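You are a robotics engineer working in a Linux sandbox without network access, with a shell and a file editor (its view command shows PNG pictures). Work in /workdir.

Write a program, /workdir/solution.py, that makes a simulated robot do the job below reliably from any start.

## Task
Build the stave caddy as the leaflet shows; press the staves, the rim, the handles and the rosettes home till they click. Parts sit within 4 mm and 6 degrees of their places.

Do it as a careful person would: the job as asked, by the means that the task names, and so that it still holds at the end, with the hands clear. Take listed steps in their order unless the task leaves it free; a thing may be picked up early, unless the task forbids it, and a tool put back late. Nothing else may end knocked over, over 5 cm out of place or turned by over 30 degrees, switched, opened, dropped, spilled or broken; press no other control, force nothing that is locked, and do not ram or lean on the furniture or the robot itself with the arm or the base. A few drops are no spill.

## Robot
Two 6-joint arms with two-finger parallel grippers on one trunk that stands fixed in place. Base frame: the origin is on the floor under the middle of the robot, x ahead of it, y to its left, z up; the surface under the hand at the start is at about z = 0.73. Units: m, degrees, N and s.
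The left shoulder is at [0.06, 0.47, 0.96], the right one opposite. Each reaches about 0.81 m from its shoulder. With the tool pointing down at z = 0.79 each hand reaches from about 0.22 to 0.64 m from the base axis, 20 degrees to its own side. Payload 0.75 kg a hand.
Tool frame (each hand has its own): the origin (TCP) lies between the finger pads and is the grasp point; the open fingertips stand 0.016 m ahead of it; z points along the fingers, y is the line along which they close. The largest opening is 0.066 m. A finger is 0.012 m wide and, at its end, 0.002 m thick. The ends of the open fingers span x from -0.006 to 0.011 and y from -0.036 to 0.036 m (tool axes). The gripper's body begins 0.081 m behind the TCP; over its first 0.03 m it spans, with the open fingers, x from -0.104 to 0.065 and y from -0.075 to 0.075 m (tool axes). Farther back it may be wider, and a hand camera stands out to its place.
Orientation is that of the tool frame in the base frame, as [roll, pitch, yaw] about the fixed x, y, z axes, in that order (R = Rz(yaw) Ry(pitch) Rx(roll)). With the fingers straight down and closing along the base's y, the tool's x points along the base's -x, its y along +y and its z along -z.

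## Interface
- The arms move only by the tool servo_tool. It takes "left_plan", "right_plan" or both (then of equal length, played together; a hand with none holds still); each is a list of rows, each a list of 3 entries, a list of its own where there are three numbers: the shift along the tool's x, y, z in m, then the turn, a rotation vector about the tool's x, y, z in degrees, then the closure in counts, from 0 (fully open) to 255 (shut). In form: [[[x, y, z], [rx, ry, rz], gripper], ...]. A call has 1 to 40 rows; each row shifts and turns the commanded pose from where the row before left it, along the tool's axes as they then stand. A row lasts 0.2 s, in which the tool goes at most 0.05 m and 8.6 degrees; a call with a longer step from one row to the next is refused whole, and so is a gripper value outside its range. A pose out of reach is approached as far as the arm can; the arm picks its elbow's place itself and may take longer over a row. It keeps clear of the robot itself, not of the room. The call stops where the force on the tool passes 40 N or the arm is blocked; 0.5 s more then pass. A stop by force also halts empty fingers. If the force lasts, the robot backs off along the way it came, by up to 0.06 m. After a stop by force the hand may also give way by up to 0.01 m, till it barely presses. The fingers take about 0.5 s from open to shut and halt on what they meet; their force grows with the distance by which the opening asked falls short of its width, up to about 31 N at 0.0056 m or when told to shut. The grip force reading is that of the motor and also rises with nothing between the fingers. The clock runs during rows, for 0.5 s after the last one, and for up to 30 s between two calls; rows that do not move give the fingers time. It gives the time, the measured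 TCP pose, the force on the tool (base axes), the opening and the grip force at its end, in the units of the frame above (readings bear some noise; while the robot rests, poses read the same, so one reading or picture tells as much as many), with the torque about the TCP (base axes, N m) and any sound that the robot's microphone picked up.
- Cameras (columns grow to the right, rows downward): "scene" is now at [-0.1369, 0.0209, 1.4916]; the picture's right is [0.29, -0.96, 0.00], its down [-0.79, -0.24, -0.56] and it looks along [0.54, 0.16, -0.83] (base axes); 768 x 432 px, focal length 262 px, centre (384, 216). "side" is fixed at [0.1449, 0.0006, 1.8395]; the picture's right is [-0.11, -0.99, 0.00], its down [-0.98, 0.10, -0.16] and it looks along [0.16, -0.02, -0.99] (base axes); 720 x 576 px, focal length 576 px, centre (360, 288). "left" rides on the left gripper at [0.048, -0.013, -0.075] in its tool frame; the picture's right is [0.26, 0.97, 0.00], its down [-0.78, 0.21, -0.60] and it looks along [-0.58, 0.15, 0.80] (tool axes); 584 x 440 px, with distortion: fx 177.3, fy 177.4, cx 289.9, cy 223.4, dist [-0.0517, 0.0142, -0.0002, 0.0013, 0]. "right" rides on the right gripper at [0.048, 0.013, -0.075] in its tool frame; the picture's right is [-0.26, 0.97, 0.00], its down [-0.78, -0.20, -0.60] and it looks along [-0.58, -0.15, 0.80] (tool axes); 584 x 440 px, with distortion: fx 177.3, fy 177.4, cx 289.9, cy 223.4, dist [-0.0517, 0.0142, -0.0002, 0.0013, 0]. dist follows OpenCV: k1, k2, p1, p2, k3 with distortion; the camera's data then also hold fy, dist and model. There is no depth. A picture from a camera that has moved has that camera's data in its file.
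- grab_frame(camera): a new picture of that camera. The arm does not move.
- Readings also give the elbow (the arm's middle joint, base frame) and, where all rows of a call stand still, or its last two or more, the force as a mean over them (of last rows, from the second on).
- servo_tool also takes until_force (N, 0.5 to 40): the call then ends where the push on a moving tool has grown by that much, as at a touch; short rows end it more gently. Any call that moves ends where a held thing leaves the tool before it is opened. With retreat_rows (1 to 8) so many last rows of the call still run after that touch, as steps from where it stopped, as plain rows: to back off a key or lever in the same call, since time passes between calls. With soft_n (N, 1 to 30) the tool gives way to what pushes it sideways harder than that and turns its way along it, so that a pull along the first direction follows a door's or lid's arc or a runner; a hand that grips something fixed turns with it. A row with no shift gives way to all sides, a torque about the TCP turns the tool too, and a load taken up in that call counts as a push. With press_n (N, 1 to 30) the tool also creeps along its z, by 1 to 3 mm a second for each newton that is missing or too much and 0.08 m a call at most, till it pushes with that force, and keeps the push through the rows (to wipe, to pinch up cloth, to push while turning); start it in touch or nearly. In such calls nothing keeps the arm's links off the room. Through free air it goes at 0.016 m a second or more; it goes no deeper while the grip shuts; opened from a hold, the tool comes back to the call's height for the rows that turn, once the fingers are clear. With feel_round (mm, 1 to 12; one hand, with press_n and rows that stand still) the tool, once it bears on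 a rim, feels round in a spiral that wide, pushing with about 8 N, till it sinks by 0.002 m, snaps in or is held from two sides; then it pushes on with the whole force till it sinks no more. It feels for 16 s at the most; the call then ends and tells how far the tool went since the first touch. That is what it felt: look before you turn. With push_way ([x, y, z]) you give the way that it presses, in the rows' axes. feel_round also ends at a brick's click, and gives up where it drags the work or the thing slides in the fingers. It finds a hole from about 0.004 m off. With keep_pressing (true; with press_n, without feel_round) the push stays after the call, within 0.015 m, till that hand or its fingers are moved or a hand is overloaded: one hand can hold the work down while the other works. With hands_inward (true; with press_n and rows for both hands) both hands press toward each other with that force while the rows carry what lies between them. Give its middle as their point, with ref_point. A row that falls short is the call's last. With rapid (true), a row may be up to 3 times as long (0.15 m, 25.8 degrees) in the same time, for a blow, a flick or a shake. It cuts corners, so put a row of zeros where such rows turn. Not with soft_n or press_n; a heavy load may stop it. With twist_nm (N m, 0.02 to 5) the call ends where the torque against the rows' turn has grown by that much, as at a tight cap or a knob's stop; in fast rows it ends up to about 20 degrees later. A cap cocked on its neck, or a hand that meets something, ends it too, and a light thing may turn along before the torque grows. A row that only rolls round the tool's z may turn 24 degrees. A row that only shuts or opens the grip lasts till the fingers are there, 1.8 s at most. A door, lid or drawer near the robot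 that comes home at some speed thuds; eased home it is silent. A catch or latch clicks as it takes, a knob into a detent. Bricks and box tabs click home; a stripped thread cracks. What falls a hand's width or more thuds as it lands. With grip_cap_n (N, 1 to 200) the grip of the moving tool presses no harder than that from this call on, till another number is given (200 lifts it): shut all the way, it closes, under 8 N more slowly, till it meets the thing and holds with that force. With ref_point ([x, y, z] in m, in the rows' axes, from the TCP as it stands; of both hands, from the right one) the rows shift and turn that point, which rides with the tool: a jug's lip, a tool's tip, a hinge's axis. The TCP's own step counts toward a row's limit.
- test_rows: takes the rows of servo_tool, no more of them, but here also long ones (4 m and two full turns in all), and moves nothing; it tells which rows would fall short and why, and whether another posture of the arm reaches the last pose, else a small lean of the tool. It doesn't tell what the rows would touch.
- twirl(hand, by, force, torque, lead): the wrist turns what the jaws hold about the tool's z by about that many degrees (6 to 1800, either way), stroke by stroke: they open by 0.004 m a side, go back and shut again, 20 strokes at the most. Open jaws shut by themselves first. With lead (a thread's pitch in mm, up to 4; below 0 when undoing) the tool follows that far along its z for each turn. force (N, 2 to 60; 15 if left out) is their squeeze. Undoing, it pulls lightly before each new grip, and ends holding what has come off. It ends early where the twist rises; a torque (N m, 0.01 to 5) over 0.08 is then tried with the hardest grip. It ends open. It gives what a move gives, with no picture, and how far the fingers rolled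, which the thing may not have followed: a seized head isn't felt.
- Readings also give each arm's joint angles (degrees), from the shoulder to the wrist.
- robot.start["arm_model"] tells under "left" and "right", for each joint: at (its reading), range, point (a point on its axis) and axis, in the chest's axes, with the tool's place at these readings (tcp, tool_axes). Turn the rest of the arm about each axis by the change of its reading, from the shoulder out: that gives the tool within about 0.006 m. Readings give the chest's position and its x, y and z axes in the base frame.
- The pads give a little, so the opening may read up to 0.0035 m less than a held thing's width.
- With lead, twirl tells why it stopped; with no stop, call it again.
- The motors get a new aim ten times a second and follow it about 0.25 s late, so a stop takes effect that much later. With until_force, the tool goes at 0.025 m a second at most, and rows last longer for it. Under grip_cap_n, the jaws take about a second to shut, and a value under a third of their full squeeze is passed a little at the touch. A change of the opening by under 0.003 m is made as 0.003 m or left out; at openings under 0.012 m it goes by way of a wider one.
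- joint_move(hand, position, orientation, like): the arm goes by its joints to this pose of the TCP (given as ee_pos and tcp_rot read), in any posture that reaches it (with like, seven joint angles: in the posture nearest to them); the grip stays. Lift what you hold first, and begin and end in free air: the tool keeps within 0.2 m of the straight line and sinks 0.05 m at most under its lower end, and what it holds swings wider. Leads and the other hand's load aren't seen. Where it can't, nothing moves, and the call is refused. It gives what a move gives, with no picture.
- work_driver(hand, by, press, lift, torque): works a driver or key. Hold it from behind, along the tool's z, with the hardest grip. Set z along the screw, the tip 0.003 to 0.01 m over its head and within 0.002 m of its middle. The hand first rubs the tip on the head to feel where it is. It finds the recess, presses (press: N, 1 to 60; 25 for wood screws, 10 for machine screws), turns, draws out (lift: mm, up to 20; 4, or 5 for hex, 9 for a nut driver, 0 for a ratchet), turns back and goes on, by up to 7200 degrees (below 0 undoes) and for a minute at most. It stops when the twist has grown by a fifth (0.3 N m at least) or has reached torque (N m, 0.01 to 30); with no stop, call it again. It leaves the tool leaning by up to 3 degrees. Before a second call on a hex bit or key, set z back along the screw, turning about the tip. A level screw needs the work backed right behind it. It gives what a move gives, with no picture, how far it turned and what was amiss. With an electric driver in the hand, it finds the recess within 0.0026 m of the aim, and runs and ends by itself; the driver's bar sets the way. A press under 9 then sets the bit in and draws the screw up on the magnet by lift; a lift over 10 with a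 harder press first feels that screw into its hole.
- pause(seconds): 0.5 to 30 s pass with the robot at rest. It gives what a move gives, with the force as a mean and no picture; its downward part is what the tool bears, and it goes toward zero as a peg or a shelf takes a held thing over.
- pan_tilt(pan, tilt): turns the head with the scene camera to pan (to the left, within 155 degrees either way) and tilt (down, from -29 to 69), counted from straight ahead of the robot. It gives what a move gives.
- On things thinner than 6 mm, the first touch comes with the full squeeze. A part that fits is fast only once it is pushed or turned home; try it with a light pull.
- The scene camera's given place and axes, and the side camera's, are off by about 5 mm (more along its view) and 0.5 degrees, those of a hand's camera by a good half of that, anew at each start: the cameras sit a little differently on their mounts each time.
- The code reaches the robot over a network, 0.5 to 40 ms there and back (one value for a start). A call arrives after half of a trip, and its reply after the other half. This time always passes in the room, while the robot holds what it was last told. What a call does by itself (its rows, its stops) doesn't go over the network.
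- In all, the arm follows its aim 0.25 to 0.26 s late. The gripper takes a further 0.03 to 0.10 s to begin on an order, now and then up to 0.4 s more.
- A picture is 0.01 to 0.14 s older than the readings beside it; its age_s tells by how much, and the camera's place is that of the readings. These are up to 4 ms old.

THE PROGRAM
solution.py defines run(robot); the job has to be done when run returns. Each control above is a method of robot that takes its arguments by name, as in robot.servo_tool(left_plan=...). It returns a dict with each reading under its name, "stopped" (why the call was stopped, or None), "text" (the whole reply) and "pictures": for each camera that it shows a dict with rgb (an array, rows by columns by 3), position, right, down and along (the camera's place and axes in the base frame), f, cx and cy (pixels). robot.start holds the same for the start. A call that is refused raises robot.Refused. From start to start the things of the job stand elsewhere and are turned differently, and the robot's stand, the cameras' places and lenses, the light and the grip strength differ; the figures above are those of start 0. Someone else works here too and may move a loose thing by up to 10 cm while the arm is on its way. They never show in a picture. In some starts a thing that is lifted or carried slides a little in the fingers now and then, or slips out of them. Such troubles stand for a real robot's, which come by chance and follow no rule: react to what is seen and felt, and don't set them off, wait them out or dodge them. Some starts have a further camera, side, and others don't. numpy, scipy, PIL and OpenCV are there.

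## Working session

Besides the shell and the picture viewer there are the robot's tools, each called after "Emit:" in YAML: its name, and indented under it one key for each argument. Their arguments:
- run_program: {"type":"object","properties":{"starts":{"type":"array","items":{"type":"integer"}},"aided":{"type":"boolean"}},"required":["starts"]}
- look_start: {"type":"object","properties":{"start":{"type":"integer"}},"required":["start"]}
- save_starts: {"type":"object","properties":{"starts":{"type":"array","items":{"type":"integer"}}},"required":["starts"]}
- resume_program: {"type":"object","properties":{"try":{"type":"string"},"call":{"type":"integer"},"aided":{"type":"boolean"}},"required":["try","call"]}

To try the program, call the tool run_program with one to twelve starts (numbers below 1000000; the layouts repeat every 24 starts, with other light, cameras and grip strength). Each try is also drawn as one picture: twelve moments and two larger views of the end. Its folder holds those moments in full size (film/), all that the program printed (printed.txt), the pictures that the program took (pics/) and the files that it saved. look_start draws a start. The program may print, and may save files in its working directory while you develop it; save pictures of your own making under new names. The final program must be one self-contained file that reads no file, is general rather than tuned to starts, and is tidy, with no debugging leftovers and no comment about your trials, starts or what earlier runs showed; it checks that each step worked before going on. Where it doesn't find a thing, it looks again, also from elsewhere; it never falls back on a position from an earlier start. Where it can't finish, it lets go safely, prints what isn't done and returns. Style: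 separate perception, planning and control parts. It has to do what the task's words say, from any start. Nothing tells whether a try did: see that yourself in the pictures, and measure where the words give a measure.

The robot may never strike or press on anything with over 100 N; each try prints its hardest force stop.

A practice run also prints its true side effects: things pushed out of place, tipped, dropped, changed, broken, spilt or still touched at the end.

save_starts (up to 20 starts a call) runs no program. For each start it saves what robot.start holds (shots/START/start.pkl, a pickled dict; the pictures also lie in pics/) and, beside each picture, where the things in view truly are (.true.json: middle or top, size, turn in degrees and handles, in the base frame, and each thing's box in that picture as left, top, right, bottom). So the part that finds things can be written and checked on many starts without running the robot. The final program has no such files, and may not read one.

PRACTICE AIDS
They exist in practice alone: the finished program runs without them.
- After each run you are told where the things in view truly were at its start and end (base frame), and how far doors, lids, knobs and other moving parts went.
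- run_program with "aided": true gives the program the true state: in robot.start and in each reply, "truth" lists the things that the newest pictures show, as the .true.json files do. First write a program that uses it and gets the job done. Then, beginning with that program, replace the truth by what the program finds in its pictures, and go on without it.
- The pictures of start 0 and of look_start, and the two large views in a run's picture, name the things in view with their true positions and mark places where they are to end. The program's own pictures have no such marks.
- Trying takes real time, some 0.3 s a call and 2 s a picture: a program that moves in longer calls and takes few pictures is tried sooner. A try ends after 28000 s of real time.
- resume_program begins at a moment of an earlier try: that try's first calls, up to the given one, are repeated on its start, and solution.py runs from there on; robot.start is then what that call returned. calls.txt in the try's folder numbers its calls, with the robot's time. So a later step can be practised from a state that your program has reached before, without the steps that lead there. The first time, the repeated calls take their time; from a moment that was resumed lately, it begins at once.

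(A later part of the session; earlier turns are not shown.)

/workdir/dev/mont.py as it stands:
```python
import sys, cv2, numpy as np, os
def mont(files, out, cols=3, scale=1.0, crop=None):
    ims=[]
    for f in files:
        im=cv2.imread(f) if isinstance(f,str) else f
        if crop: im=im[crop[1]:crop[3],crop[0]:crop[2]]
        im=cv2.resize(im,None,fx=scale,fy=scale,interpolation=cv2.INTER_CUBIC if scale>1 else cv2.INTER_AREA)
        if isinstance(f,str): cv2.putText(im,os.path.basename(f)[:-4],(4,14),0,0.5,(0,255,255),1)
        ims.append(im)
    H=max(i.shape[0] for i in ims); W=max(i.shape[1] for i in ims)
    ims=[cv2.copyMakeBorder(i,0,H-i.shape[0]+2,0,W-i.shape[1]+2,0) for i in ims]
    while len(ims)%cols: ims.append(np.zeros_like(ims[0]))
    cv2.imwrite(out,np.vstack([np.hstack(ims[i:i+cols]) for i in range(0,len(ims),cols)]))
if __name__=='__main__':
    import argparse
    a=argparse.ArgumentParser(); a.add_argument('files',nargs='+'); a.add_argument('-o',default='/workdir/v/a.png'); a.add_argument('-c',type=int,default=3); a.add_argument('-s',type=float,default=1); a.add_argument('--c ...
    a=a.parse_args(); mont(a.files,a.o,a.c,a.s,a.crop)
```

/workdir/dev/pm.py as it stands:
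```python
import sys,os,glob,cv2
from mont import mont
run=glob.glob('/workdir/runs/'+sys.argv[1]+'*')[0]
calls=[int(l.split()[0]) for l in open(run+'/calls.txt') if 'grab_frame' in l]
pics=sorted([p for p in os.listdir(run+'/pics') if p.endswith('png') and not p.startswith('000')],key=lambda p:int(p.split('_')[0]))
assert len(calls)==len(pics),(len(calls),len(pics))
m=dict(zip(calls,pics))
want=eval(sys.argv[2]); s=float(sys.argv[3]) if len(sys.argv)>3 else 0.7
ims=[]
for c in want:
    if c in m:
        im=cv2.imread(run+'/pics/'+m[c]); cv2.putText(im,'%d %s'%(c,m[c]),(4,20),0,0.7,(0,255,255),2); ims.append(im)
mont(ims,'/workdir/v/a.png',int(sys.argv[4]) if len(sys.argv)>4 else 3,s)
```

Emit:
run_program:
  starts: [315,324,325,326,327,328,329,330,331,332,333,334]
  aided: true

```text
start 315: the program ran to its end; ended at 1600 s after 873 calls; force stops 0; side effects: none; picture: runs/098_start315/film.png
truly, at the start (base frame, m): drilled caddy base middle [0.406, 0.079, 0.739], turned 166.0 degrees; lining pad middle [0.273, -0.352, 0.745], turned -129.0 degrees; plaited band middle [0.449, 0.246, 0.747], turned -78.0 degrees; plaited band middle [0.291, 0.429, 0.747], turned -84.0 degrees; plaited band middle [0.524, 0.453, 0.747], turned -90.0 degrees; plaited band middle [0.307, 0.27, 0.747], turned -84.0 degrees; wooden stave middle [0.482, -0.12, 0.786], turned -91.0 degrees; wooden stave middle [0.48, -0.17, 0.786], turned -91.0 degrees; wooden stave middle [0.479, -0.22, 0.786], turned -91.0 degrees; wooden stave middle [0.478, -0.27, 0.786], turned -91.0 degrees; wooden stave middle [0.477, -0.32, 0.786], turned -91.0 degrees; wooden stave middle [0.527, -0.122, 0.786], turned -91.0 degrees; wooden stave middle [0.525, -0.172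, 0.786], turned -91.0 degrees; wooden stave middle [0.524, -0.221, 0.786], turned -91.0 degrees; wooden stave middle [0.523, -0.271, 0.786], turned -91.0 degrees; wooden stave middle [0.522, -0.321, 0.786], turned -91.0 degrees
truly, at the end (base frame, m): drilled caddy base middle [0.31, 0.015, 0.739], turned 166.0 degrees; lining pad middle [0.309, 0.014, 0.755], turned 166.0 degrees; plaited band middle [0.31, 0.015, 0.757], turned -14.0 degrees; plaited band middle [0.311, 0.014, 0.775], turned -13.0 degrees; plaited band middle [0.311, 0.014, 0.793], turned -14.0 degrees; plaited band middle [0.31, 0.014, 0.811], turned -13.0 degrees; wooden stave middle [0.354, 0.043, 0.784], turned -80.0 degrees; wooden stave middle [0.319, 0.052, 0.784], turned -70.0 degrees; wooden stave middle [0.284, 0.06, 0.784], turned -64.0 degrees; wooden stave middle [0.367, 0.019, 0.784], turned -25.0 degrees; wooden stave middle [0.262, 0.045, 0.784], turned -39.0 degrees; wooden stave middle [0.358, -0.016, 0.784], turned -77.0 degrees; wooden stave middle [0.336, -0.031, 0.784], turned -76.0 degrees; wooden stave middle [0.253, 0.01, 0.784], turned -52.0 degrees; wooden stave middle [0.301, -0.022, 0.784], turned -47.0 degrees; wooden stave middle [0.266, -0.013, 0.784], turned -34.0 degrees
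The caddy is built.

start 324: the program ran to its end; ended at 1370 s after 747 calls; force stops 0; side effects: none; picture: runs/098_start324/film.png
truly, at the start (base frame, m): drilled caddy base middle [0.509, -0.051, 0.739], turned 96.0 degrees; lining pad middle [0.321, -0.518, 0.745], turned 26.0 degrees; plaited band middle [0.51, 0.147, 0.747], turned -91.0 degrees; plaited band middle [0.352, 0.309, 0.747], turned -91.0 degrees; plaited band middle [0.532, 0.294, 0.747], turned 7.0 degrees; plaited band middle [0.347, 0.116, 0.747], turned 4.0 degrees; wooden stave middle [0.507, -0.28, 0.786], turned -90.0 degrees; wooden stave middle [0.507, -0.33, 0.786], turned -90.0 degrees; wooden stave middle [0.506, -0.38, 0.786], turned -90.0 degrees; wooden stave middle [0.506, -0.43, 0.786], turned -90.0 degrees; wooden stave middle [0.506, -0.48, 0.786], turned -90.0 degrees; wooden stave middle [0.552, -0.28, 0.786], turned -90.0 degrees; wooden stave middle [0.552, -0.33, 0.786], turned -90.0 degrees; wooden stave middle [0.551, -0.38, 0.786], turned -90.0 degrees; wooden stave middle [0.551, -0.43, 0.786], turned -90.0 degrees; wooden stave middle [0.551, -0.48, 0.786], turned -90.0 degrees
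truly, at the end (base frame, m): drilled caddy base middle [0.313, -0.021, 0.739], turned 168.0 degrees; lining pad middle [0.312, -0.021, 0.755], turned -12.0 degrees; plaited band middle [0.312, -0.022, 0.757], turned 169.0 degrees; plaited band middle [0.312, -0.022, 0.775], turned -12.0 degrees; plaited band middle [0.314, -0.022, 0.793], turned -12.0 degrees; plaited band middle [0.313, -0.022, 0.811], turned -12.0 degrees; wooden stave middle [0.356, 0.009, 0.784], turned -22.0 degrees; wooden stave middle [0.32, 0.017, 0.784], turned -36.0 degrees; wooden stave middle [0.369, -0.014, 0.784], turned -28.0 degrees; wooden stave middle [0.285, 0.024, 0.784], turned -33.0 degrees; wooden stave middle [0.263, 0.008, 0.784], turned 27.0 degrees; wooden stave middle [0.362, -0.049, 0.784], turned -51.0 degrees; wooden stave middle [0.34, -0.065, 0.784], turned -53.0 degrees; wooden stave middle [0.256, -0.027, 0.784], turned -37.0 degrees; wooden stave middle [0.305, -0.058, 0.784], turned -49.0 degrees; wooden stave middle [0.27, -0.051, 0.784], turned -10.0 degrees
The caddy is built.

start 325: the program ran to its end; ended at 1371 s after 751 calls; force stops 0; side effects: none; picture: runs/098_start325/film.png
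truly, at the start (base frame, m): drilled caddy base middle [0.539, -0.002, 0.739], turned 130.0 degrees; lining pad middle [0.366, -0.417, 0.745], turned -88.0 degrees; plaited band middle [0.55, 0.214, 0.747], turned -91.0 degrees; plaited band middle [0.384, 0.373, 0.747], turned 84.0 degrees; plaited band middle [0.553, 0.374, 0.747], turned -91.0 degrees; plaited band middle [0.414, 0.23, 0.747], turned 4.0 degrees; wooden stave middle [0.554, -0.226, 0.786], turned -88.0 degrees; wooden stave middle [0.556, -0.276, 0.786], turned -88.0 degrees; wooden stave middle [0.558, -0.326, 0.786], turned -88.0 degrees; wooden stave middle [0.56, -0.376, 0.786], turned -88.0 degrees; wooden stave middle [0.561, -0.426, 0.786], turned -88.0 degrees; wooden stave middle [0.599, -0.224, 0.786], turned -88.0 degrees; wooden stave middle [0.601, -0.274, 0.786], turned -88.0 degrees; wooden stave middle [0.603, -0.324, 0.786], turned -88.0 degrees; wooden stave middle [0.604, -0.374, 0.786], turned -88.0 degrees; wooden stave middle [0.606, -0.424, 0.786], turned -88.0 degrees
truly, at the end (base frame, m): drilled caddy base middle [0.352, -0.022, 0.739], turned 168.0 degrees; lining pad middle [0.351, -0.021, 0.755], turned 167.0 degrees; plaited band middle [0.351, -0.023, 0.757], turned 168.0 degrees; plaited band middle [0.351, -0.023, 0.775], turned 168.0 degrees; plaited band middle [0.352, -0.022, 0.793], turned 168.0 degrees; plaited band middle [0.351, -0.023, 0.811], turned -12.0 degrees; wooden stave middle [0.395, 0.007, 0.784], turned -46.0 degrees; wooden stave middle [0.409, -0.016, 0.784], turned -20.0 degrees; wooden stave middle [0.36, 0.015, 0.784], turned -43.0 degrees; wooden stave middle [0.325, 0.023, 0.784], turned -36.0 degrees; wooden stave middle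 [0.401, -0.051, 0.784], turned -46.0 degrees; wooden stave middle [0.303, 0.007, 0.784], turned -47.0 degrees; wooden stave middle [0.379, -0.067, 0.784], turned -49.0 degrees; wooden stave middle [0.296, -0.028, 0.784], turned -45.0 degrees; wooden stave middle [0.344, -0.059, 0.784], turned -45.0 degrees; wooden stave middle [0.309, -0.052, 0.784], turned -11.0 degrees
The caddy is built.

start 326: the program ran to its end; ended at 1359 s after 769 calls; force stops 0; side effects: none; picture: runs/098_start326/film.png
truly, at the start (base frame, m): drilled caddy base middle [0.355, -0.015, 0.739], turned -12.0 degrees; lining pad middle [0.27, -0.456, 0.745], turned 74.0 degrees; plaited band middle [0.474, 0.198, 0.747], turned -87.0 degrees; plaited band middle [0.28, 0.354, 0.747], turned -154.0 degrees; plaited band middle [0.466, 0.358, 0.747], turned -87.0 degrees; plaited band middle [0.315, 0.189, 0.747], turned -87.0 degrees; wooden stave middle [0.478, -0.217, 0.786], turned -89.0 degrees; wooden stave middle [0.478, -0.267, 0.786], turned -89.0 degrees; wooden stave middle [0.479, -0.317, 0.786], turned -89.0 degrees; wooden stave middle [0.479, -0.367, 0.786], turned -89.0 degrees; wooden stave middle [0.48, -0.417, 0.786], turned -89.0 degrees; wooden stave middle [0.523, -0.217, 0.786], turned -89.0 degrees; wooden stave middle [0.523, -0.267, 0.786], turned -89.0 degrees; wooden stave middle [0.524, -0.317, 0.786], turned -89.0 degrees; wooden stave middle [0.524, -0.367, 0.786], turned -89.0 degrees; wooden stave middle [0.525, -0.417, 0.786], turned -89.0 degrees
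truly, at the end (base frame, m): drilled caddy base middle [0.307, -0.028, 0.739], turned -13.0 degrees; lining pad middle [0.305, -0.028, 0.755], turned -13.0 degrees; plaited band middle [0.306, -0.028, 0.757], turned -13.0 degrees; plaited band middle [0.307, -0.029, 0.775], turned -13.0 degrees; plaited band middle [0.307, -0.029, 0.793], turned -13.0 degrees; plaited band middle [0.307, -0.028, 0.811], turned -13.0 degrees; wooden stave middle [0.35, 0.001, 0.784], turned -63.0 degrees; wooden stave middle [0.315, 0.009, 0.784], turned -48.0 degrees; wooden stave middle [0.364, -0.022, 0.784], turned -27.0 degrees; wooden stave middle [0.28, 0.017, 0.784], turned -36.0 degrees; wooden stave middle [0.258, 0.002, 0.784], turned -25.0 degrees; wooden stave middle [0.356, -0.057, 0.784], turned -56.0 degrees; wooden stave middle [0.334, -0.073, 0.784], turned -57.0 degrees; wooden stave middle [0.25, -0.033, 0.784], turned -42.0 degrees; wooden stave middle [0.299, -0.065, 0.784], turned -44.0 degrees; wooden stave middle [0.263, -0.057, 0.784], turned -21.0 degrees
The caddy is built.

start 327: the program ran to its end; ended at 1433 s after 796 calls; force stops 0; side effects: none; picture: runs/098_start327/film.png
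truly, at the start (base frame, m): drilled caddy base middle [0.549, -0.061, 0.739], turned 159.0 degrees; lining pad middle [0.377, -0.342, 0.745], turned 129.0 degrees; plaited band middle [0.579, 0.132, 0.747], turned -14.0 degrees; plaited band middle [0.41, 0.345, 0.747], turned -90.0 degrees; plaited band middle [0.57, 0.345, 0.747], turned -90.0 degrees; plaited band middle [0.384, 0.176, 0.747], turned 64.0 degrees; wooden stave middle [0.576, -0.224, 0.786], turned -90.0 degrees; wooden stave middle [0.576, -0.274, 0.786], turned -90.0 degrees; wooden stave middle [0.577, -0.324, 0.786], turned -90.0 degrees; wooden stave middle [0.577, -0.374, 0.786], turned -90.0 degrees; wooden stave middle [0.578, -0.424, 0.786], turned -90.0 degrees; wooden stave middle [0.621, -0.224, 0.786], turned -90.0 degrees; wooden stave middle [0.621, -0.274, 0.786], turned -90.0 degrees; wooden stave middle [0.622, -0.324, 0.786], turned -90.0 degrees; wooden stave middle [0.622, -0.374, 0.786], turned -90.0 degrees; wooden stave middle [0.623, -0.424, 0.786], turned -90.0 degrees
truly, at the end (base frame, m): drilled caddy base middle [0.357, -0.027, 0.739], turned 166.0 degrees; lining pad middle [0.357, -0.028, 0.755], turned 166.0 degrees; plaited band middle [0.357, -0.028, 0.757], turned -13.0 degrees; plaited band middle [0.357, -0.029, 0.775], turned -14.0 degrees; plaited band middle [0.356, -0.028, 0.793], turned 166.0 degrees; plaited band middle [0.357, -0.027, 0.811], turned 166.0 degrees; wooden stave middle [0.401, 0.001, 0.784], turned -56.0 degrees; wooden stave middle [0.414, -0.022, 0.784], turned -30.0 degrees; wooden stave middle [0.366, 0.01, 0.784], turned -45.0 degrees; wooden stave middle [0.331, 0.018, 0.784], turned -40.0 degrees; wooden stave middle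 [0.405, -0.057, 0.784], turned -51.0 degrees; wooden stave middle [0.309, 0.003, 0.784], turned -47.0 degrees; wooden stave middle [0.383, -0.073, 0.784], turned -57.0 degrees; wooden stave middle [0.301, -0.032, 0.784], turned -52.0 degrees; wooden stave middle [0.348, -0.064, 0.784], turned -47.0 degrees; wooden stave middle [0.313, -0.056, 0.784], turned -23.0 degrees
The caddy is built.

start 328: the program ran to its end; ended at 1224 s after 675 calls; force stops 0; side effects: none; picture: runs/098_start328/film.png
truly, at the start (base frame, m): drilled caddy base middle [0.518, 0.02, 0.739], turned -78.0 degrees; lining pad middle [0.337, -0.392, 0.745], turned -54.0 degrees; plaited band middle [0.504, 0.212, 0.747], turned 81.0 degrees; plaited band middle [0.347, 0.395, 0.747], turned -91.0 degrees; plaited band middle [0.542, 0.393, 0.747], turned -97.0 degrees; plaited band middle [0.342, 0.219, 0.747], turned -53.0 degrees; wooden stave middle [0.525, -0.175, 0.786], turned -90.0 degrees; wooden stave middle [0.525, -0.225, 0.786], turned -90.0 degrees; wooden stave middle [0.525, -0.275, 0.786], turned -90.0 degrees; wooden stave middle [0.525, -0.325, 0.786], turned -90.0 degrees; wooden stave middle [0.525, -0.375, 0.786], turned -90.0 degrees; wooden stave middle [0.57, -0.175, 0.786], turned -90.0 degrees; wooden stave middle [0.57, -0.225, 0.786], turned -90.0 degrees; wooden stave middle [0.57, -0.275, 0.786], turned -90.0 degrees; wooden stave middle [0.57, -0.325, 0.786], turned -90.0 degrees; wooden stave middle [0.57, -0.375, 0.786], turned -90.0 degrees
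truly, at the end (base frame, m): drilled caddy base middle [0.315, -0.02, 0.739], turned -15.0 degrees; lining pad middle [0.315, -0.021, 0.755], turned -15.0 degrees; plaited band middle [0.315, -0.021, 0.757], turned -15.0 degrees; plaited band middle [0.316, -0.02, 0.775], turned -15.0 degrees; plaited band middle [0.316, -0.02, 0.793], turned -14.0 degrees; plaited band middle [0.316, -0.021, 0.811], turned -15.0 degrees; wooden stave middle [0.36, 0.008, 0.784], turned -74.0 degrees; wooden stave middle [0.325, 0.017, 0.784], turned -51.0 degrees; wooden stave middle [0.372, -0.016, 0.784], turned -40.0 degrees; wooden stave middle [0.29, 0.026, 0.784], turned -36.0 degrees; wooden stave middle [0.267, 0.011, 0.784], turned -36.0 degrees; wooden stave middle [0.363, -0.051, 0.784], turned -70.0 degrees; wooden stave middle [0.34, -0.065, 0.784], turned -49.0 degrees; wooden stave middle [0.258, -0.023, 0.784], turned -37.0 degrees; wooden stave middle [0.306, -0.056, 0.784], turned -44.0 degrees; wooden stave middle [0.271, -0.047, 0.784], turned -28.0 degrees
The caddy is built.

start 329: the program ran to its end; ended at 1356 s after 725 calls; force stops 0; side effects: none; picture: runs/098_start329/film.png
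truly, at the start (base frame, m): drilled caddy base middle [0.363, -0.095, 0.739], turned 104.0 degrees; lining pad middle [0.232, -0.461, 0.745], turned -91.0 degrees; plaited band middle [0.45, 0.1, 0.747], turned 98.0 degrees; plaited band middle [0.237, 0.321, 0.747], turned -88.0 degrees; plaited band middle [0.42, 0.31, 0.747], turned -89.0 degrees; plaited band middle [0.234, 0.138, 0.747], turned -129.0 degrees; wooden stave middle [0.431, -0.281, 0.786], turned -91.0 degrees; wooden stave middle [0.43, -0.331, 0.786], turned -91.0 degrees; wooden stave middle [0.429, -0.381, 0.786], turned -91.0 degrees; wooden stave middle [0.428, -0.431, 0.786], turned -91.0 degrees; wooden stave middle [0.427, -0.481, 0.786], turned -91.0 degrees; wooden stave middle [0.476, -0.282, 0.786], turned -91.0 degrees; wooden stave middle [0.475, -0.332, 0.786], turned -91.0 degrees; wooden stave middle [0.474, -0.382, 0.786], turned -91.0 degrees; wooden stave middle [0.473, -0.432, 0.786], turned -91.0 degrees; wooden stave middle [0.472, -0.482, 0.786], turned -91.0 degrees
truly, at the end (base frame, m): drilled caddy base middle [0.31, -0.02, 0.739], turned 166.0 degrees; lining pad middle [0.309, -0.02, 0.755], turned -14.0 degrees; plaited band middle [0.31, -0.021, 0.757], turned 166.0 degrees; plaited band middle [0.31, -0.021, 0.775], turned -14.0 degrees; plaited band middle [0.31, -0.021, 0.793], turned -14.0 degrees; plaited band middle [0.31, -0.021, 0.811], turned -14.0 degrees; wooden stave middle [0.354, 0.008, 0.784], turned -53.0 degrees; wooden stave middle [0.319, 0.017, 0.784], turned -42.0 degrees; wooden stave middle [0.366, -0.016, 0.784], turned -29.0 degrees; wooden stave middle [0.284, 0.026, 0.784], turned -34.0 degrees; wooden stave middle [0.262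, 0.011, 0.784], turned -18.0 degrees; wooden stave middle [0.357, -0.051, 0.784], turned -58.0 degrees; wooden stave middle [0.335, -0.065, 0.784], turned -51.0 degrees; wooden stave middle [0.253, -0.024, 0.784], turned -38.0 degrees; wooden stave middle [0.3, -0.057, 0.784], turned -42.0 degrees; wooden stave middle [0.265, -0.048, 0.784], turned -18.0 degrees

start 330: the program ran to its end; ended at 1287 s after 703 calls; force stops 0; side effects: none; picture: runs/098_start330/film.png
truly, at the start (base frame, m): drilled caddy base middle [0.528, 0.03, 0.739], turned 169.0 degrees; lining pad middle [0.392, -0.351, 0.745], turned 95.0 degrees; plaited band middle [0.561, 0.236, 0.747], turned -111.0 degrees; plaited band middle [0.403, 0.482, 0.747], turned -2.0 degrees; plaited band middle [0.574, 0.458, 0.747], turned -91.0 degrees; plaited band middle [0.411, 0.3, 0.747], turned -91.0 degrees; wooden stave middle [0.58, -0.126, 0.786], turned -90.0 degrees; wooden stave middle [0.581, -0.176, 0.786], turned -90.0 degrees; wooden stave middle [0.581, -0.226, 0.786], turned -90.0 degrees; wooden stave middle [0.582, -0.276, 0.786], turned -90.0 degrees; wooden stave middle [0.582, -0.326, 0.786], turned -90.0 degrees; wooden stave middle [0.625, -0.126, 0.786], turned -90.0 degrees; wooden stave middle [0.626, -0.176, 0.786], turned -90.0 degrees; wooden stave middle [0.626, -0.226, 0.786], turned -90.0 degrees; wooden stave middle [0.627, -0.276, 0.786], turned -90.0 degrees; wooden stave middle [0.627, -0.326, 0.786], turned -90.0 degrees
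truly, at the end (base frame, m): drilled caddy base middle [0.352, 0.009, 0.739], turned 172.0 degrees; lining pad middle [0.351, 0.01, 0.755], turned -8.0 degrees; plaited band middle [0.352, 0.01, 0.757], turned 172.0 degrees; plaited band middle [0.351, 0.01, 0.775], turned -9.0 degrees; plaited band middle [0.352, 0.009, 0.793], turned 171.0 degrees; plaited band middle [0.352, 0.009, 0.811], turned -9.0 degrees; wooden stave middle [0.393, 0.042, 0.784], turned -73.0 degrees; wooden stave middle [0.408, 0.019, 0.784], turned -29.0 degrees; wooden stave middle [0.358, 0.047, 0.784], turned -30.0 degrees; wooden stave middle [0.322, 0.052, 0.784], turned -31.0 degrees; wooden stave middle [0.403, -0.016, 0.784], turned -53.0 degrees; wooden stave middle [0.301, 0.035, 0.784], turned -65.0 degrees; wooden stave middle [0.382, -0.033, 0.784], turned -52.0 degrees; wooden stave middle [0.347, -0.028, 0.784], turned -46.0 degrees; wooden stave middle [0.296, 0.0, 0.784], turned -42.0 degrees; wooden stave middle [0.311, -0.023, 0.784], turned -12.0 degrees
The caddy is built.

start 331: the program ran to its end; ended at 1538 s after 820 calls; force stops 0; side effects: none; picture: runs/098_start331/film.png
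truly, at the start (base frame, m): drilled caddy base middle [0.51, 0.013, 0.739], turned 179.0 degrees; lining pad middle [0.395, -0.343, 0.745], turned 82.0 degrees; plaited band middle [0.572, 0.197, 0.747], turned -60.0 degrees; plaited band middle [0.43, 0.415, 0.747], turned 178.0 degrees; plaited band middle [0.659, 0.369, 0.747], turned 156.0 degrees; plaited band middle [0.391, 0.238, 0.747], turned -178.0 degrees; wooden stave middle [0.573, -0.167, 0.786], turned -92.0 degrees; wooden stave middle [0.572, -0.217, 0.786], turned -92.0 degrees; wooden stave middle [0.57, -0.267, 0.786], turned -92.0 degrees; wooden stave middle [0.569, -0.317, 0.786], turned -92.0 degrees; wooden stave middle [0.567, -0.367, 0.786], turned -92.0 degrees; wooden stave middle [0.618, -0.168, 0.786], turned -92.0 degrees; wooden stave middle [0.617, -0.218, 0.786], turned -92.0 degrees; wooden stave middle [0.615, -0.268, 0.786], turned -92.0 degrees; wooden stave middle [0.614, -0.318, 0.786], turned -92.0 degrees; wooden stave middle [0.612, -0.368, 0.786], turned -92.0 degrees
truly, at the end (base frame, m): drilled caddy base middle [0.357, -0.016, 0.739], turned 169.0 degrees; lining pad middle [0.356, -0.016, 0.755], turned -11.0 degrees; plaited band middle [0.357, -0.017, 0.757], turned 169.0 degrees; plaited band middle [0.358, -0.017, 0.775], turned 169.0 degrees; plaited band middle [0.358, -0.017, 0.793], turned -11.0 degrees; plaited band middle [0.358, -0.016, 0.811], turned 168.0 degrees; wooden stave middle [0.4, 0.015, 0.784], turned -77.0 degrees; wooden stave middle [0.414, -0.008, 0.784], turned -34.0 degrees; wooden stave middle [0.364, 0.022, 0.784], turned -46.0 degrees; wooden stave middle [0.329, 0.029, 0.784], turned -43.0 degrees; wooden stave middle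 [0.407, -0.044, 0.784], turned -57.0 degrees; wooden stave middle [0.308, 0.012, 0.784], turned -55.0 degrees; wooden stave middle [0.385, -0.06, 0.784], turned -28.0 degrees; wooden stave middle [0.301, -0.023, 0.784], turned -40.0 degrees; wooden stave middle [0.35, -0.053, 0.784], turned -55.0 degrees; wooden stave middle [0.315, -0.046, 0.784], turned -36.0 degrees
The caddy is built.

start 332: the program ran to its end; ended at 1399 s after 775 calls; force stops 0; side effects: none; picture: runs/098_start332/film.png
truly, at the start (base frame, m): drilled caddy base middle [0.425, -0.079, 0.739], turned 14.0 degrees; lining pad middle [0.33, -0.513, 0.745], turned 177.0 degrees; plaited band middle [0.529, 0.128, 0.747], turned -91.0 degrees; plaited band middle [0.362, 0.285, 0.747], turned 157.0 degrees; plaited band middle [0.558, 0.271, 0.747], turned 173.0 degrees; plaited band middle [0.369, 0.13, 0.747], turned -91.0 degrees; wooden stave middle [0.514, -0.26, 0.786], turned -87.0 degrees; wooden stave middle [0.517, -0.31, 0.786], turned -87.0 degrees; wooden stave middle [0.52, -0.36, 0.786], turned -87.0 degrees; wooden stave middle [0.523, -0.41, 0.786], turned -87.0 degrees; wooden stave middle [0.525, -0.46, 0.786], turned -87.0 degrees; wooden stave middle [0.559, -0.258, 0.786], turned -87.0 degrees; wooden stave middle [0.562, -0.308, 0.786], turned -87.0 degrees; wooden stave middle [0.565, -0.358, 0.786], turned -87.0 degrees; wooden stave middle [0.568, -0.408, 0.786], turned -87.0 degrees; wooden stave middle [0.57, -0.458, 0.786], turned -87.0 degrees
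truly, at the end (base frame, m): drilled caddy base middle [0.303, -0.026, 0.739], turned -11.0 degrees; lining pad middle [0.304, -0.027, 0.755], turned 169.0 degrees; plaited band middle [0.304, -0.026, 0.757], turned 169.0 degrees; plaited band middle [0.311, -0.007, 0.816], turned 156.0 degrees; plaited band middle [0.559, 0.272, 0.747], turned 172.0 degrees; plaited band middle [0.369, 0.132, 0.747], turned -91.0 degrees; wooden stave middle [0.346, 0.004, 0.784], turned -47.0 degrees; wooden stave middle [0.31, 0.011, 0.784], turned -40.0 degrees; wooden stave middle [0.359, -0.019, 0.784], turned -20.0 degrees; wooden stave middle [0.275, 0.018, 0.784], turned -39.0 degrees; wooden stave middle [0.253, 0.002, 0.784], turned -16.0 degrees; wooden stave middle [0.352, -0.054, 0.784], turned -49.0 degrees; wooden stave middle [0.331, -0.07, 0.784], turned -52.0 degrees; wooden stave middle [0.246, -0.033, 0.784], turned -46.0 degrees; wooden stave middle [0.296, -0.063, 0.784], turned -40.0 degrees; wooden stave middle [0.26, -0.056, 0.784], turned -9.0 degrees

start 333: the program ran to its end; ended at 1284 s after 699 calls; force stops 0; side effects: none; picture: runs/098_start333/film.png
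truly, at the start (base frame, m): drilled caddy base middle [0.544, -0.046, 0.739], turned -64.0 degrees; lining pad middle [0.399, -0.43, 0.745], turned 2.0 degrees; plaited band middle [0.569, 0.152, 0.747], turned 76.0 degrees; plaited band middle [0.404, 0.354, 0.747], turned -89.0 degrees; plaited band middle [0.592, 0.325, 0.747], turned -154.0 degrees; plaited band middle [0.389, 0.193, 0.747], turned -12.0 degrees; wooden stave middle [0.585, -0.236, 0.786], turned -93.0 degrees; wooden stave middle [0.583, -0.286, 0.786], turned -93.0 degrees; wooden stave middle [0.58, -0.336, 0.786], turned -93.0 degrees; wooden stave middle [0.578, -0.386, 0.786], turned -93.0 degrees; wooden stave middle [0.575, -0.436, 0.786], turned -93.0 degrees; wooden stave middle [0.63, -0.238, 0.786], turned -93.0 degrees; wooden stave middle [0.628, -0.288, 0.786], turned -93.0 degrees; wooden stave middle [0.625, -0.338, 0.786], turned -93.0 degrees; wooden stave middle [0.623, -0.388, 0.786], turned -93.0 degrees; wooden stave middle [0.62, -0.438, 0.786], turned -93.0 degrees
truly, at the end (base frame, m): drilled caddy base middle [0.35, -0.02, 0.739], turned -7.0 degrees; lining pad middle [0.35, -0.021, 0.755], turned -7.0 degrees; plaited band middle [0.348, -0.021, 0.757], turned -7.0 degrees; plaited band middle [0.35, -0.022, 0.775], turned -6.0 degrees; plaited band middle [0.35, -0.021, 0.793], turned 173.0 degrees; plaited band middle [0.351, -0.022, 0.811], turned -6.0 degrees; wooden stave middle [0.39, 0.013, 0.784], turned -50.0 degrees; wooden stave middle [0.406, -0.009, 0.784], turned -24.0 degrees; wooden stave middle [0.354, 0.017, 0.784], turned -46.0 degrees; wooden stave middle [0.318, 0.021, 0.784], turned -41.0 degrees; wooden stave middle [0.401, -0.044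, 0.784], turned -54.0 degrees; wooden stave middle [0.298, 0.004, 0.784], turned -17.0 degrees; wooden stave middle [0.381, -0.062, 0.784], turned -50.0 degrees; wooden stave middle [0.345, -0.058, 0.784], turned -46.0 degrees; wooden stave middle [0.294, -0.032, 0.784], turned -40.0 degrees; wooden stave middle [0.31, -0.054, 0.784], turned -33.0 degrees
The caddy is built.

start 334: the program ran to its end; ended at 1266 s after 692 calls; force stops 0; side effects: none; picture: runs/098_start334/film.png
truly, at the start (base frame, m): drilled caddy base middle [0.416, -0.033, 0.739], turned 59.0 degrees; lining pad middle [0.351, -0.434, 0.745], turned -87.0 degrees; plaited band middle [0.505, 0.14, 0.747], turned -85.0 degrees; plaited band middle [0.352, 0.34, 0.747], turned -88.0 degrees; plaited band middle [0.512, 0.345, 0.747], turned -88.0 degrees; plaited band middle [0.342, 0.145, 0.747], turned 20.0 degrees; wooden stave middle [0.525, -0.225, 0.786], turned -90.0 degrees; wooden stave middle [0.525, -0.275, 0.786], turned -90.0 degrees; wooden stave middle [0.525, -0.325, 0.786], turned -90.0 degrees; wooden stave middle [0.525, -0.375, 0.786], turned -90.0 degrees; wooden stave middle [0.525, -0.425, 0.786], turned -90.0 degrees; wooden stave middle [0.57, -0.225, 0.786], turned -90.0 degrees; wooden stave middle [0.57, -0.275, 0.786], turned -90.0 degrees; wooden stave middle [0.57, -0.325, 0.786], turned -90.0 degrees; wooden stave middle [0.57, -0.375, 0.786], turned -90.0 degrees; wooden stave middle [0.57, -0.425, 0.786], turned -90.0 degrees
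truly, at the end (base frame, m): drilled caddy base middle [0.299, -0.03, 0.739], turned -12.0 degrees; lining pad middle [0.298, -0.031, 0.755], turned 168.0 degrees; plaited band middle [0.299, -0.032, 0.757], turned 168.0 degrees; plaited band middle [0.298, -0.031, 0.775], turned -12.0 degrees; plaited band middle [0.299, -0.031, 0.793], turned -12.0 degrees; plaited band middle [0.299, -0.032, 0.811], turned -12.0 degrees; wooden stave middle [0.342, 0.0, 0.784], turned -60.0 degrees; wooden stave middle [0.356, -0.024, 0.784], turned -32.0 degrees; wooden stave middle [0.307, 0.007, 0.784], turned -46.0 degrees; wooden stave middle [0.272, 0.015, 0.784], turned -40.0 degrees; wooden stave middle [0.348, -0.059, 0.784], turned -52.0 degrees; wooden stave middle [0.25, -0.001, 0.784], turned -29.0 degrees; wooden stave middle [0.326, -0.075, 0.784], turned -51.0 degrees; wooden stave middle [0.242, -0.036, 0.784], turned -33.0 degrees; wooden stave middle [0.291, -0.067, 0.784], turned -49.0 degrees; wooden stave middle [0.256, -0.06, 0.784], turned -22.0 degrees
The caddy is built.
```

```bash
cd /workdir; cp dev/tidy_097.py solution.py; for s in 315 324 325 326 327 328 330 331 333 334; do echo -n "$s: "; grep -E "TROUBLE|thud|STUCK" runs/098_start$s/log.txt | cut -c1-70 | tr '\n' ';'; echo; done; echo; tail -42 runs/098_start329/log.txt | cut -c1-170
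```

```text
315: [119] TROUBLE the part has missed its hole;[246] TROUBLE the part has missed its hole;[566] TROUBLE the fingers pinch the band;[585] TROUBLE the fingers pinch the band;[606] TROUBLE the fingers pinch the band;[631] TROUBLE the band does not hang right in the fingers;
324: [463] TROUBLE the band does not hang right in the fingers;[548] TROUBLE the fingers pinch the band;
325: [517] TROUBLE the fingers pinch the band;
326: [367] TROUBLE the right arm was stopped: stopped in row 6 (right hand);[557] TROUBLE the band is no longer where it was;
327: [426] TROUBLE the band does not hang right in the fingers;[510] TROUBLE the fingers pinch the band;[629] TROUBLE the part has missed its hole;[763] TROUBLE the part has missed its hole;
328: 
330: 
331: [445] TROUBLE the band does not hang right in the fingers;[505] TROUBLE the band does not hang right in the fingers;[589] TROUBLE the band does not hang right in the fingers;[614] TROUBLE the band does not hang right in the fingers;
333: [621]    >> heard: thud | stopped in row 7 (right hand): the held thin;[621] TROUBLE the right arm was stopped: stopped in row 7 (right hand);
334: [427] TROUBLE the fingers pinch the band;[481] TROUBLE the band does not hang right in the fingers;

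[685] handle? 0.125
[685] handle? 0.0
[687] handle? 0.25
[687] handle? 0.0
[689] handle? 0.0
[689] handle? 0.0
[691] handle? 0.056
[691] handle? 0.0
[693] handle? 0.042
[693] handle? 0.0
[695] handle? 0.042
[695] handle? 0.0
[695] TROUBLE no handle is to be seen
[698] checkpoint trouble
[700] handle? 0.0
[700] handle? 0.0
[702] handle? 0.083
[702] handle? 0.0
[704] handle? 0.042
[704] handle? 0.0
[706] handle? 0.0
[706] handle? 0.0
[708] handle? 0.125
[708] handle? 0.1
[710] handle? 0.0
[710] handle? 0.0
[710] TROUBLE no handle is to be seen
[713] checkpoint trouble
[715] handle? 0.042
[715] handle? 0.0
[717] handle? 0.0
[717] handle? 0.0
[719] handle? 0.0
[719] handle? 0.0
[721] handle? 0.0
[721] handle? 0.0
[723] handle? 0.042
[723] handle? 0.0
[725] handle? 0.0
[725] handle? 0.0
[725] TROUBLE no handle is to be seen
[725] END
```

```bash
cd /workdir; sed -n '/checkpoint band/,$p' runs/098_start332/log.txt | cut -c1-190 | head -70
```

```text
[465] checkpoint band
[469] band grip [362.61 289.03 738.  ] 0.0 0.0 [-18.   48.   15.6]
[471] band again [0.63 0.09 0.  ] 0.791
[474] reached [ 1.17 -1.62  0.68]
[475] band reached [-0.63 -0.19 -1.73]
[476] band play 0.008 0.007
[478] band play 0.008 0.007
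[480] band play 0.007 0.007
[482] band play 0.008 0.008
[483] rolled 0.008
[486] held band [0.75 0.98 0.67 4.  ] 0.573
[486] caddy [ 0.62  0.6  -0.77] 0.154 [0.81]
[488] held band [ 1.    0.23  0.02 -0.69] 0.584
[488] caddy [-0.07  0.11 -0.73] -0.083 [0.83]
[490] stage [-2.25 -2.19 -1.47]
[491] stage [-0.83 -1.02 -1.41]
[492] stage [ -1.41  -0.98 -12.74]
[496] caddy [-0.36 -0.46 -0.64] -0.095 [0.76]
[496] band on [  2.49 -14.55  55.77  34.9    3.87] 0.386 0.299 [0.39 0.33]
[498] caddy [-0.04 -0.09 -0.31] -0.021 [0.8]
[498] band on [ -8.78  -9.73  55.71  26.1  -12.07] 0.367 0.238 [0.37 0.3 ]
[498] TRUTH False False [([0.311, -0.007, 0.816], 156.0, 41)]
[498] checkpoint hung
[562] TROUBLE the cream band is not to be seen
[565] checkpoint trouble
[567] caddy [ 0.01 -0.11 -0.54] 0.04 [0.8]
[567] band on [ -9.    -8.49  55.68  24.   -14.  ] 0.354 0.164 [0.35 0.26]
[569] caddy [ 0.12 -0.31 -0.43] 0.032 [0.77]
[569] band on [ 11.55 -12.    62.56 -32.     2.1 ] 0.37 0.18 [0.37 0.26]
[569] TRUTH False False [([0.311, -0.007, 0.816], 156.0, 41)]
[569] checkpoint hung
[633] TROUBLE the cream band is not to be seen
[636] checkpoint trouble
[638] caddy [-0.01  0.26 -0.27] -0.016 [0.78]
[638] band on [  9.51  -5.49  57.64 -40.     5.03] 0.402 0.262 [0.4  0.32]
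[640] caddy [-0.12 -0.04 -0.48] -0.073 [0.8]
[640] band on [  9.45 -12.    62.47 -33.93   4.9 ] 0.374 0.26 [0.37 0.32]
[640] TRUTH False False [([0.311, -0.007, 0.816], 156.0, 41)]
[640] checkpoint hung
[704] TROUBLE the cream band is not to be seen
[707] checkpoint trouble
[709] caddy [ 0.03  0.23 -0.31] 0.073 [0.8]
[709] band on [  1.5  -12.    49.97 -30.34  17.  ] 0.382 0.32 [0.38 0.35]
[711] caddy [-0.48 -0.16 -0.37] 0.018 [0.76]
[711] band on [ -7.95 -15.29  50.7   32.   -11.  ] 0.398 0.249 [0.4 0.3]
[711] TRUTH False False [([0.311, -0.007, 0.816], 156.0, 41)]
[711] checkpoint hung
[775] TROUBLE the cream band is not to be seen
[775] END
```

```bash
cd /workdir; sed -n '/checkpoint rim/,$p' runs/098_start329/log.txt | cut -c1-170 | head -42; echo; grep -B12 -A22 "thud" runs/098_start333/log.txt | cut -c1-170; grep -B4 -A8 "367. TROUBLE" runs/098_start326/log.txt | cut -c1-200
```

```text
[668] checkpoint rim
[670] handle? 0.083
[670] handle? 0.0
[672] handle? 0.042
[672] handle? 0.0
[674] handle? 0.083
[674] handle? 0.0
[676] handle? 0.0
[676] handle? 0.0
[678] handle? 0.042
[678] handle? 0.0
[680] handle? 0.0
[680] handle? 0.0
[680] TROUBLE no handle is to be seen
[683] checkpoint trouble
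[685] handle? 0.125
[685] handle? 0.0
[687] handle? 0.25
[687] handle? 0.0
[689] handle? 0.0
[689] handle? 0.0
[691] handle? 0.056
[691] handle? 0.0
[693] handle? 0.042
[693] handle? 0.0
[695] handle? 0.042
[695] handle? 0.0
[695] TROUBLE no handle is to be seen
[698] checkpoint trouble
[700] handle? 0.0
[700] handle? 0.0
[702] handle? 0.083
[702] handle? 0.0
[704] handle? 0.042
[704] handle? 0.0
[706] handle? 0.0
[706] handle? 0.0
[708] handle? 0.125
[708] handle? 0.1
[710] handle? 0.0
[710] handle? 0.0
[710] TROUBLE no handle is to be seen

[605] land [-0.24  0.46  4.81] [ 0.37  0.99 -0.69]
[607]    >> heard: snap
[607] press 2 [ 6.  -1.  -1.1 -5.9  2.1] [  9.5  -0.9  -0.6 -10.   10.1] 1
[608] try -0.4 0 [-0.24  0.46  4.81] [ 0.37  0.99 -0.69] [-1.24 -1.1  -9.76] [-0.1 -1.4 -2.4]
[610] checkpoint handle
[614]   fits [0.83 0.48 0.12]
[614]   fits [0.83 0.43 0.09]
[614] rosette [ 488.   -372.87  740.58] 0.0 0.0 0.826
[614] rosette grip 0.965 0.0 0.0 0.0
[616] rosette again [-0.02  0.06  0.01] 0.0 0.692
[618] reached [-0.69  0.01 -0.48]
[619] closed 0.024
[621]    >> heard: thud | stopped in row 7 (right hand): the held thing left the tool; the commanded pose is now the measured one
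[621] TROUBLE the right arm was stopped: stopped in row 7 (right hand): the held thing left the tool; the commanded pose is now the measured one
[624] checkpoint trouble
[624] RESYNC right [-0.12 -0.09 -0.03  0.14 -0.16 -0.12  0.05 -0.04  0.2  -0.06  0.04  0.1 ]
[630]   fits [0.83 0.5  0.14]
[630]   fits [0.83 0.44 0.09]
[630] rosette [ 537.29 -389.71  738.04] 0.0 0.0 0.833
[630] rosette grip 0.989 0.0 0.0 0.0
[632] rosette again [0.36 0.06 0.  ] 0.0 0.801
[635] reached [ 0.22 -0.03  0.47]
[636] closed 0.024
[639] caddy [-1.19 -0.74 84.38] 0.996 [0.88]
[641] held rosette [ 0.36  0.12 -1.49 -3.31 -0.66 -8.81  0.06] 0.833 0.03
[641] caddy [-0.13 -0.27 85.15] -0.259 [0.79]
[645] sounded [0.63 0.27 1.24] [ 1.3 -0.4  6.7] [ 0.73  0.09 -1.33]
[647] held rosette [-0.02 -0.01 -1.16 -0.52  1.32  0.15  0.07] 0.876 0.03
[647] again [ 0.65  0.2  -0.72]
[652] land [-0.08 -0.9   4.11] [-0.27  0.65 -2.11]
[657]    >> heard: snap
[657] press 3 [ 6.  -0.1  0.4 -6.  10.2] [ 13.   -0.5  -1.1 -10.7  14.2] 1
[658] try -0.4 0 [-0.08 -0.9   4.11] [-0.27  0.65 -2.11] [ -1.15  -1.57 -10.48] [-0.2 -1.1 -0.7]
[660] checkpoint rosette
[664]   fits [ 0.08  0.52 -0.49]
[362] reached [-0.38  0.44 -0.57]
[363] closed 0.008
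[366] caddy [ 0.36  0.29 -0.  ] 0.053 [0.87]
[367]    >> stopped in row 6 (right hand): the held thing left the tool; the commanded pose is now the measured one
[367] TROUBLE the right arm was stopped: stopped in row 6 (right hand): the held thing left the tool; the commanded pose is now the measured one
[370] checkpoint trouble
[370] RESYNC right [-0.02 -0.09 -0.26  0.1   0.12  0.03 -0.01  0.09 -0.07 -0.09 -0.09 -0.08]
[374] stave 8 hole 9 15.0
[375] racked [0.07 0.21 0.01] 0.876 0.028
[375] leans? [-20.64  -1.39  93.74] 0.409
[377] caddy [-0.19 -0.33  0.  ] -0.036 [0.85]
[385] stray? [-1.19  0.77  0.  ] 0.449 [ 0.38  0.48 96.  ] 0.756
[387] stray again [ 0.25 -0.05 96.  ] 0.725
```

```bash
cd /workdir/dev; python pm.py 098_start332 "[486,488,496,498,567,569]" 0.9 3
```

```text
(no output)
```

View /workdir/v/a.png

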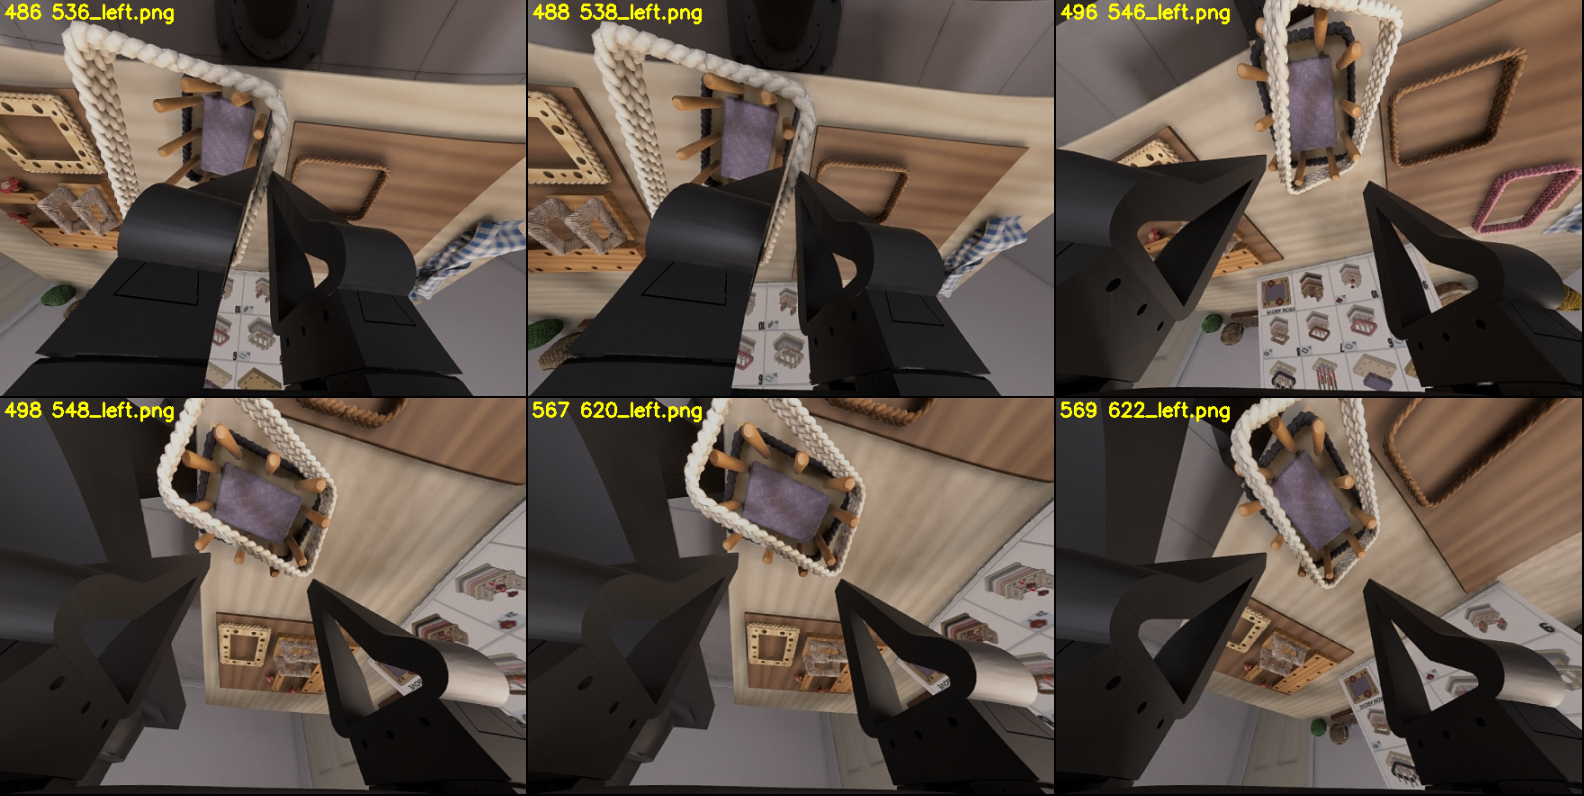

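```bash
cd /workdir/dev; grep -n -E "rim|TROUBLE|thud|rack" ../runs/098_start329/log.txt | cut -c1-150 | head -40; python pm.py 098_start329 "range(625,681)" 0.7 4
```

```text
5:[51] rack [ 0.45 -0.38] [0.44 0.43 0.25 0.44 0.5  0.46 0.52 0.39 0.4  0.33]
22:[106] TROUBLE the pad had no room for the hand
29:[127] TROUBLE the pad had no room for the hand
41:[158] racked [ 1.83 -0.16 -0.29] 0.718 0.818
55:[183] racked [0.   0.07 0.  ] 0.719 0.747
69:[211] racked [0.07 0.22 0.01] 0.715 0.483
83:[238] racked [0.28 0.56 0.02] 0.693 0.486
97:[264] racked [0.65 0.16 0.03] 0.599 0.389
116:[310] racked [-1.96 -0.15  0.  ] 0.845 0.704
130:[335] racked [ 0.7   0.11 -0.  ] 0.846 0.59
149:[378] racked [0.16 0.26 0.13] 0.828 0.518
168:[419] racked [ 0.22 -0.06  0.74] 0.868 0.382
182:[443] racked [0.45 0.12 0.01] 0.806 0.266
275:[644] rim grip [ 235.07 -308.52  749.6 ] 0.0 16.0 [56.    1.19  8.61] 0.986
276:[646] rim again [-0.09 -0.69  0.41] 0.119 0.959
285:[668] rim on [-0.87  0.16  0.78] 0.064 0.944 True
286:[668] checkpoint rim
299:[680] TROUBLE no handle is to be seen
313:[695] TROUBLE no handle is to be seen
327:[710] TROUBLE no handle is to be seen
341:[725] TROUBLE no handle is to be seen
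```

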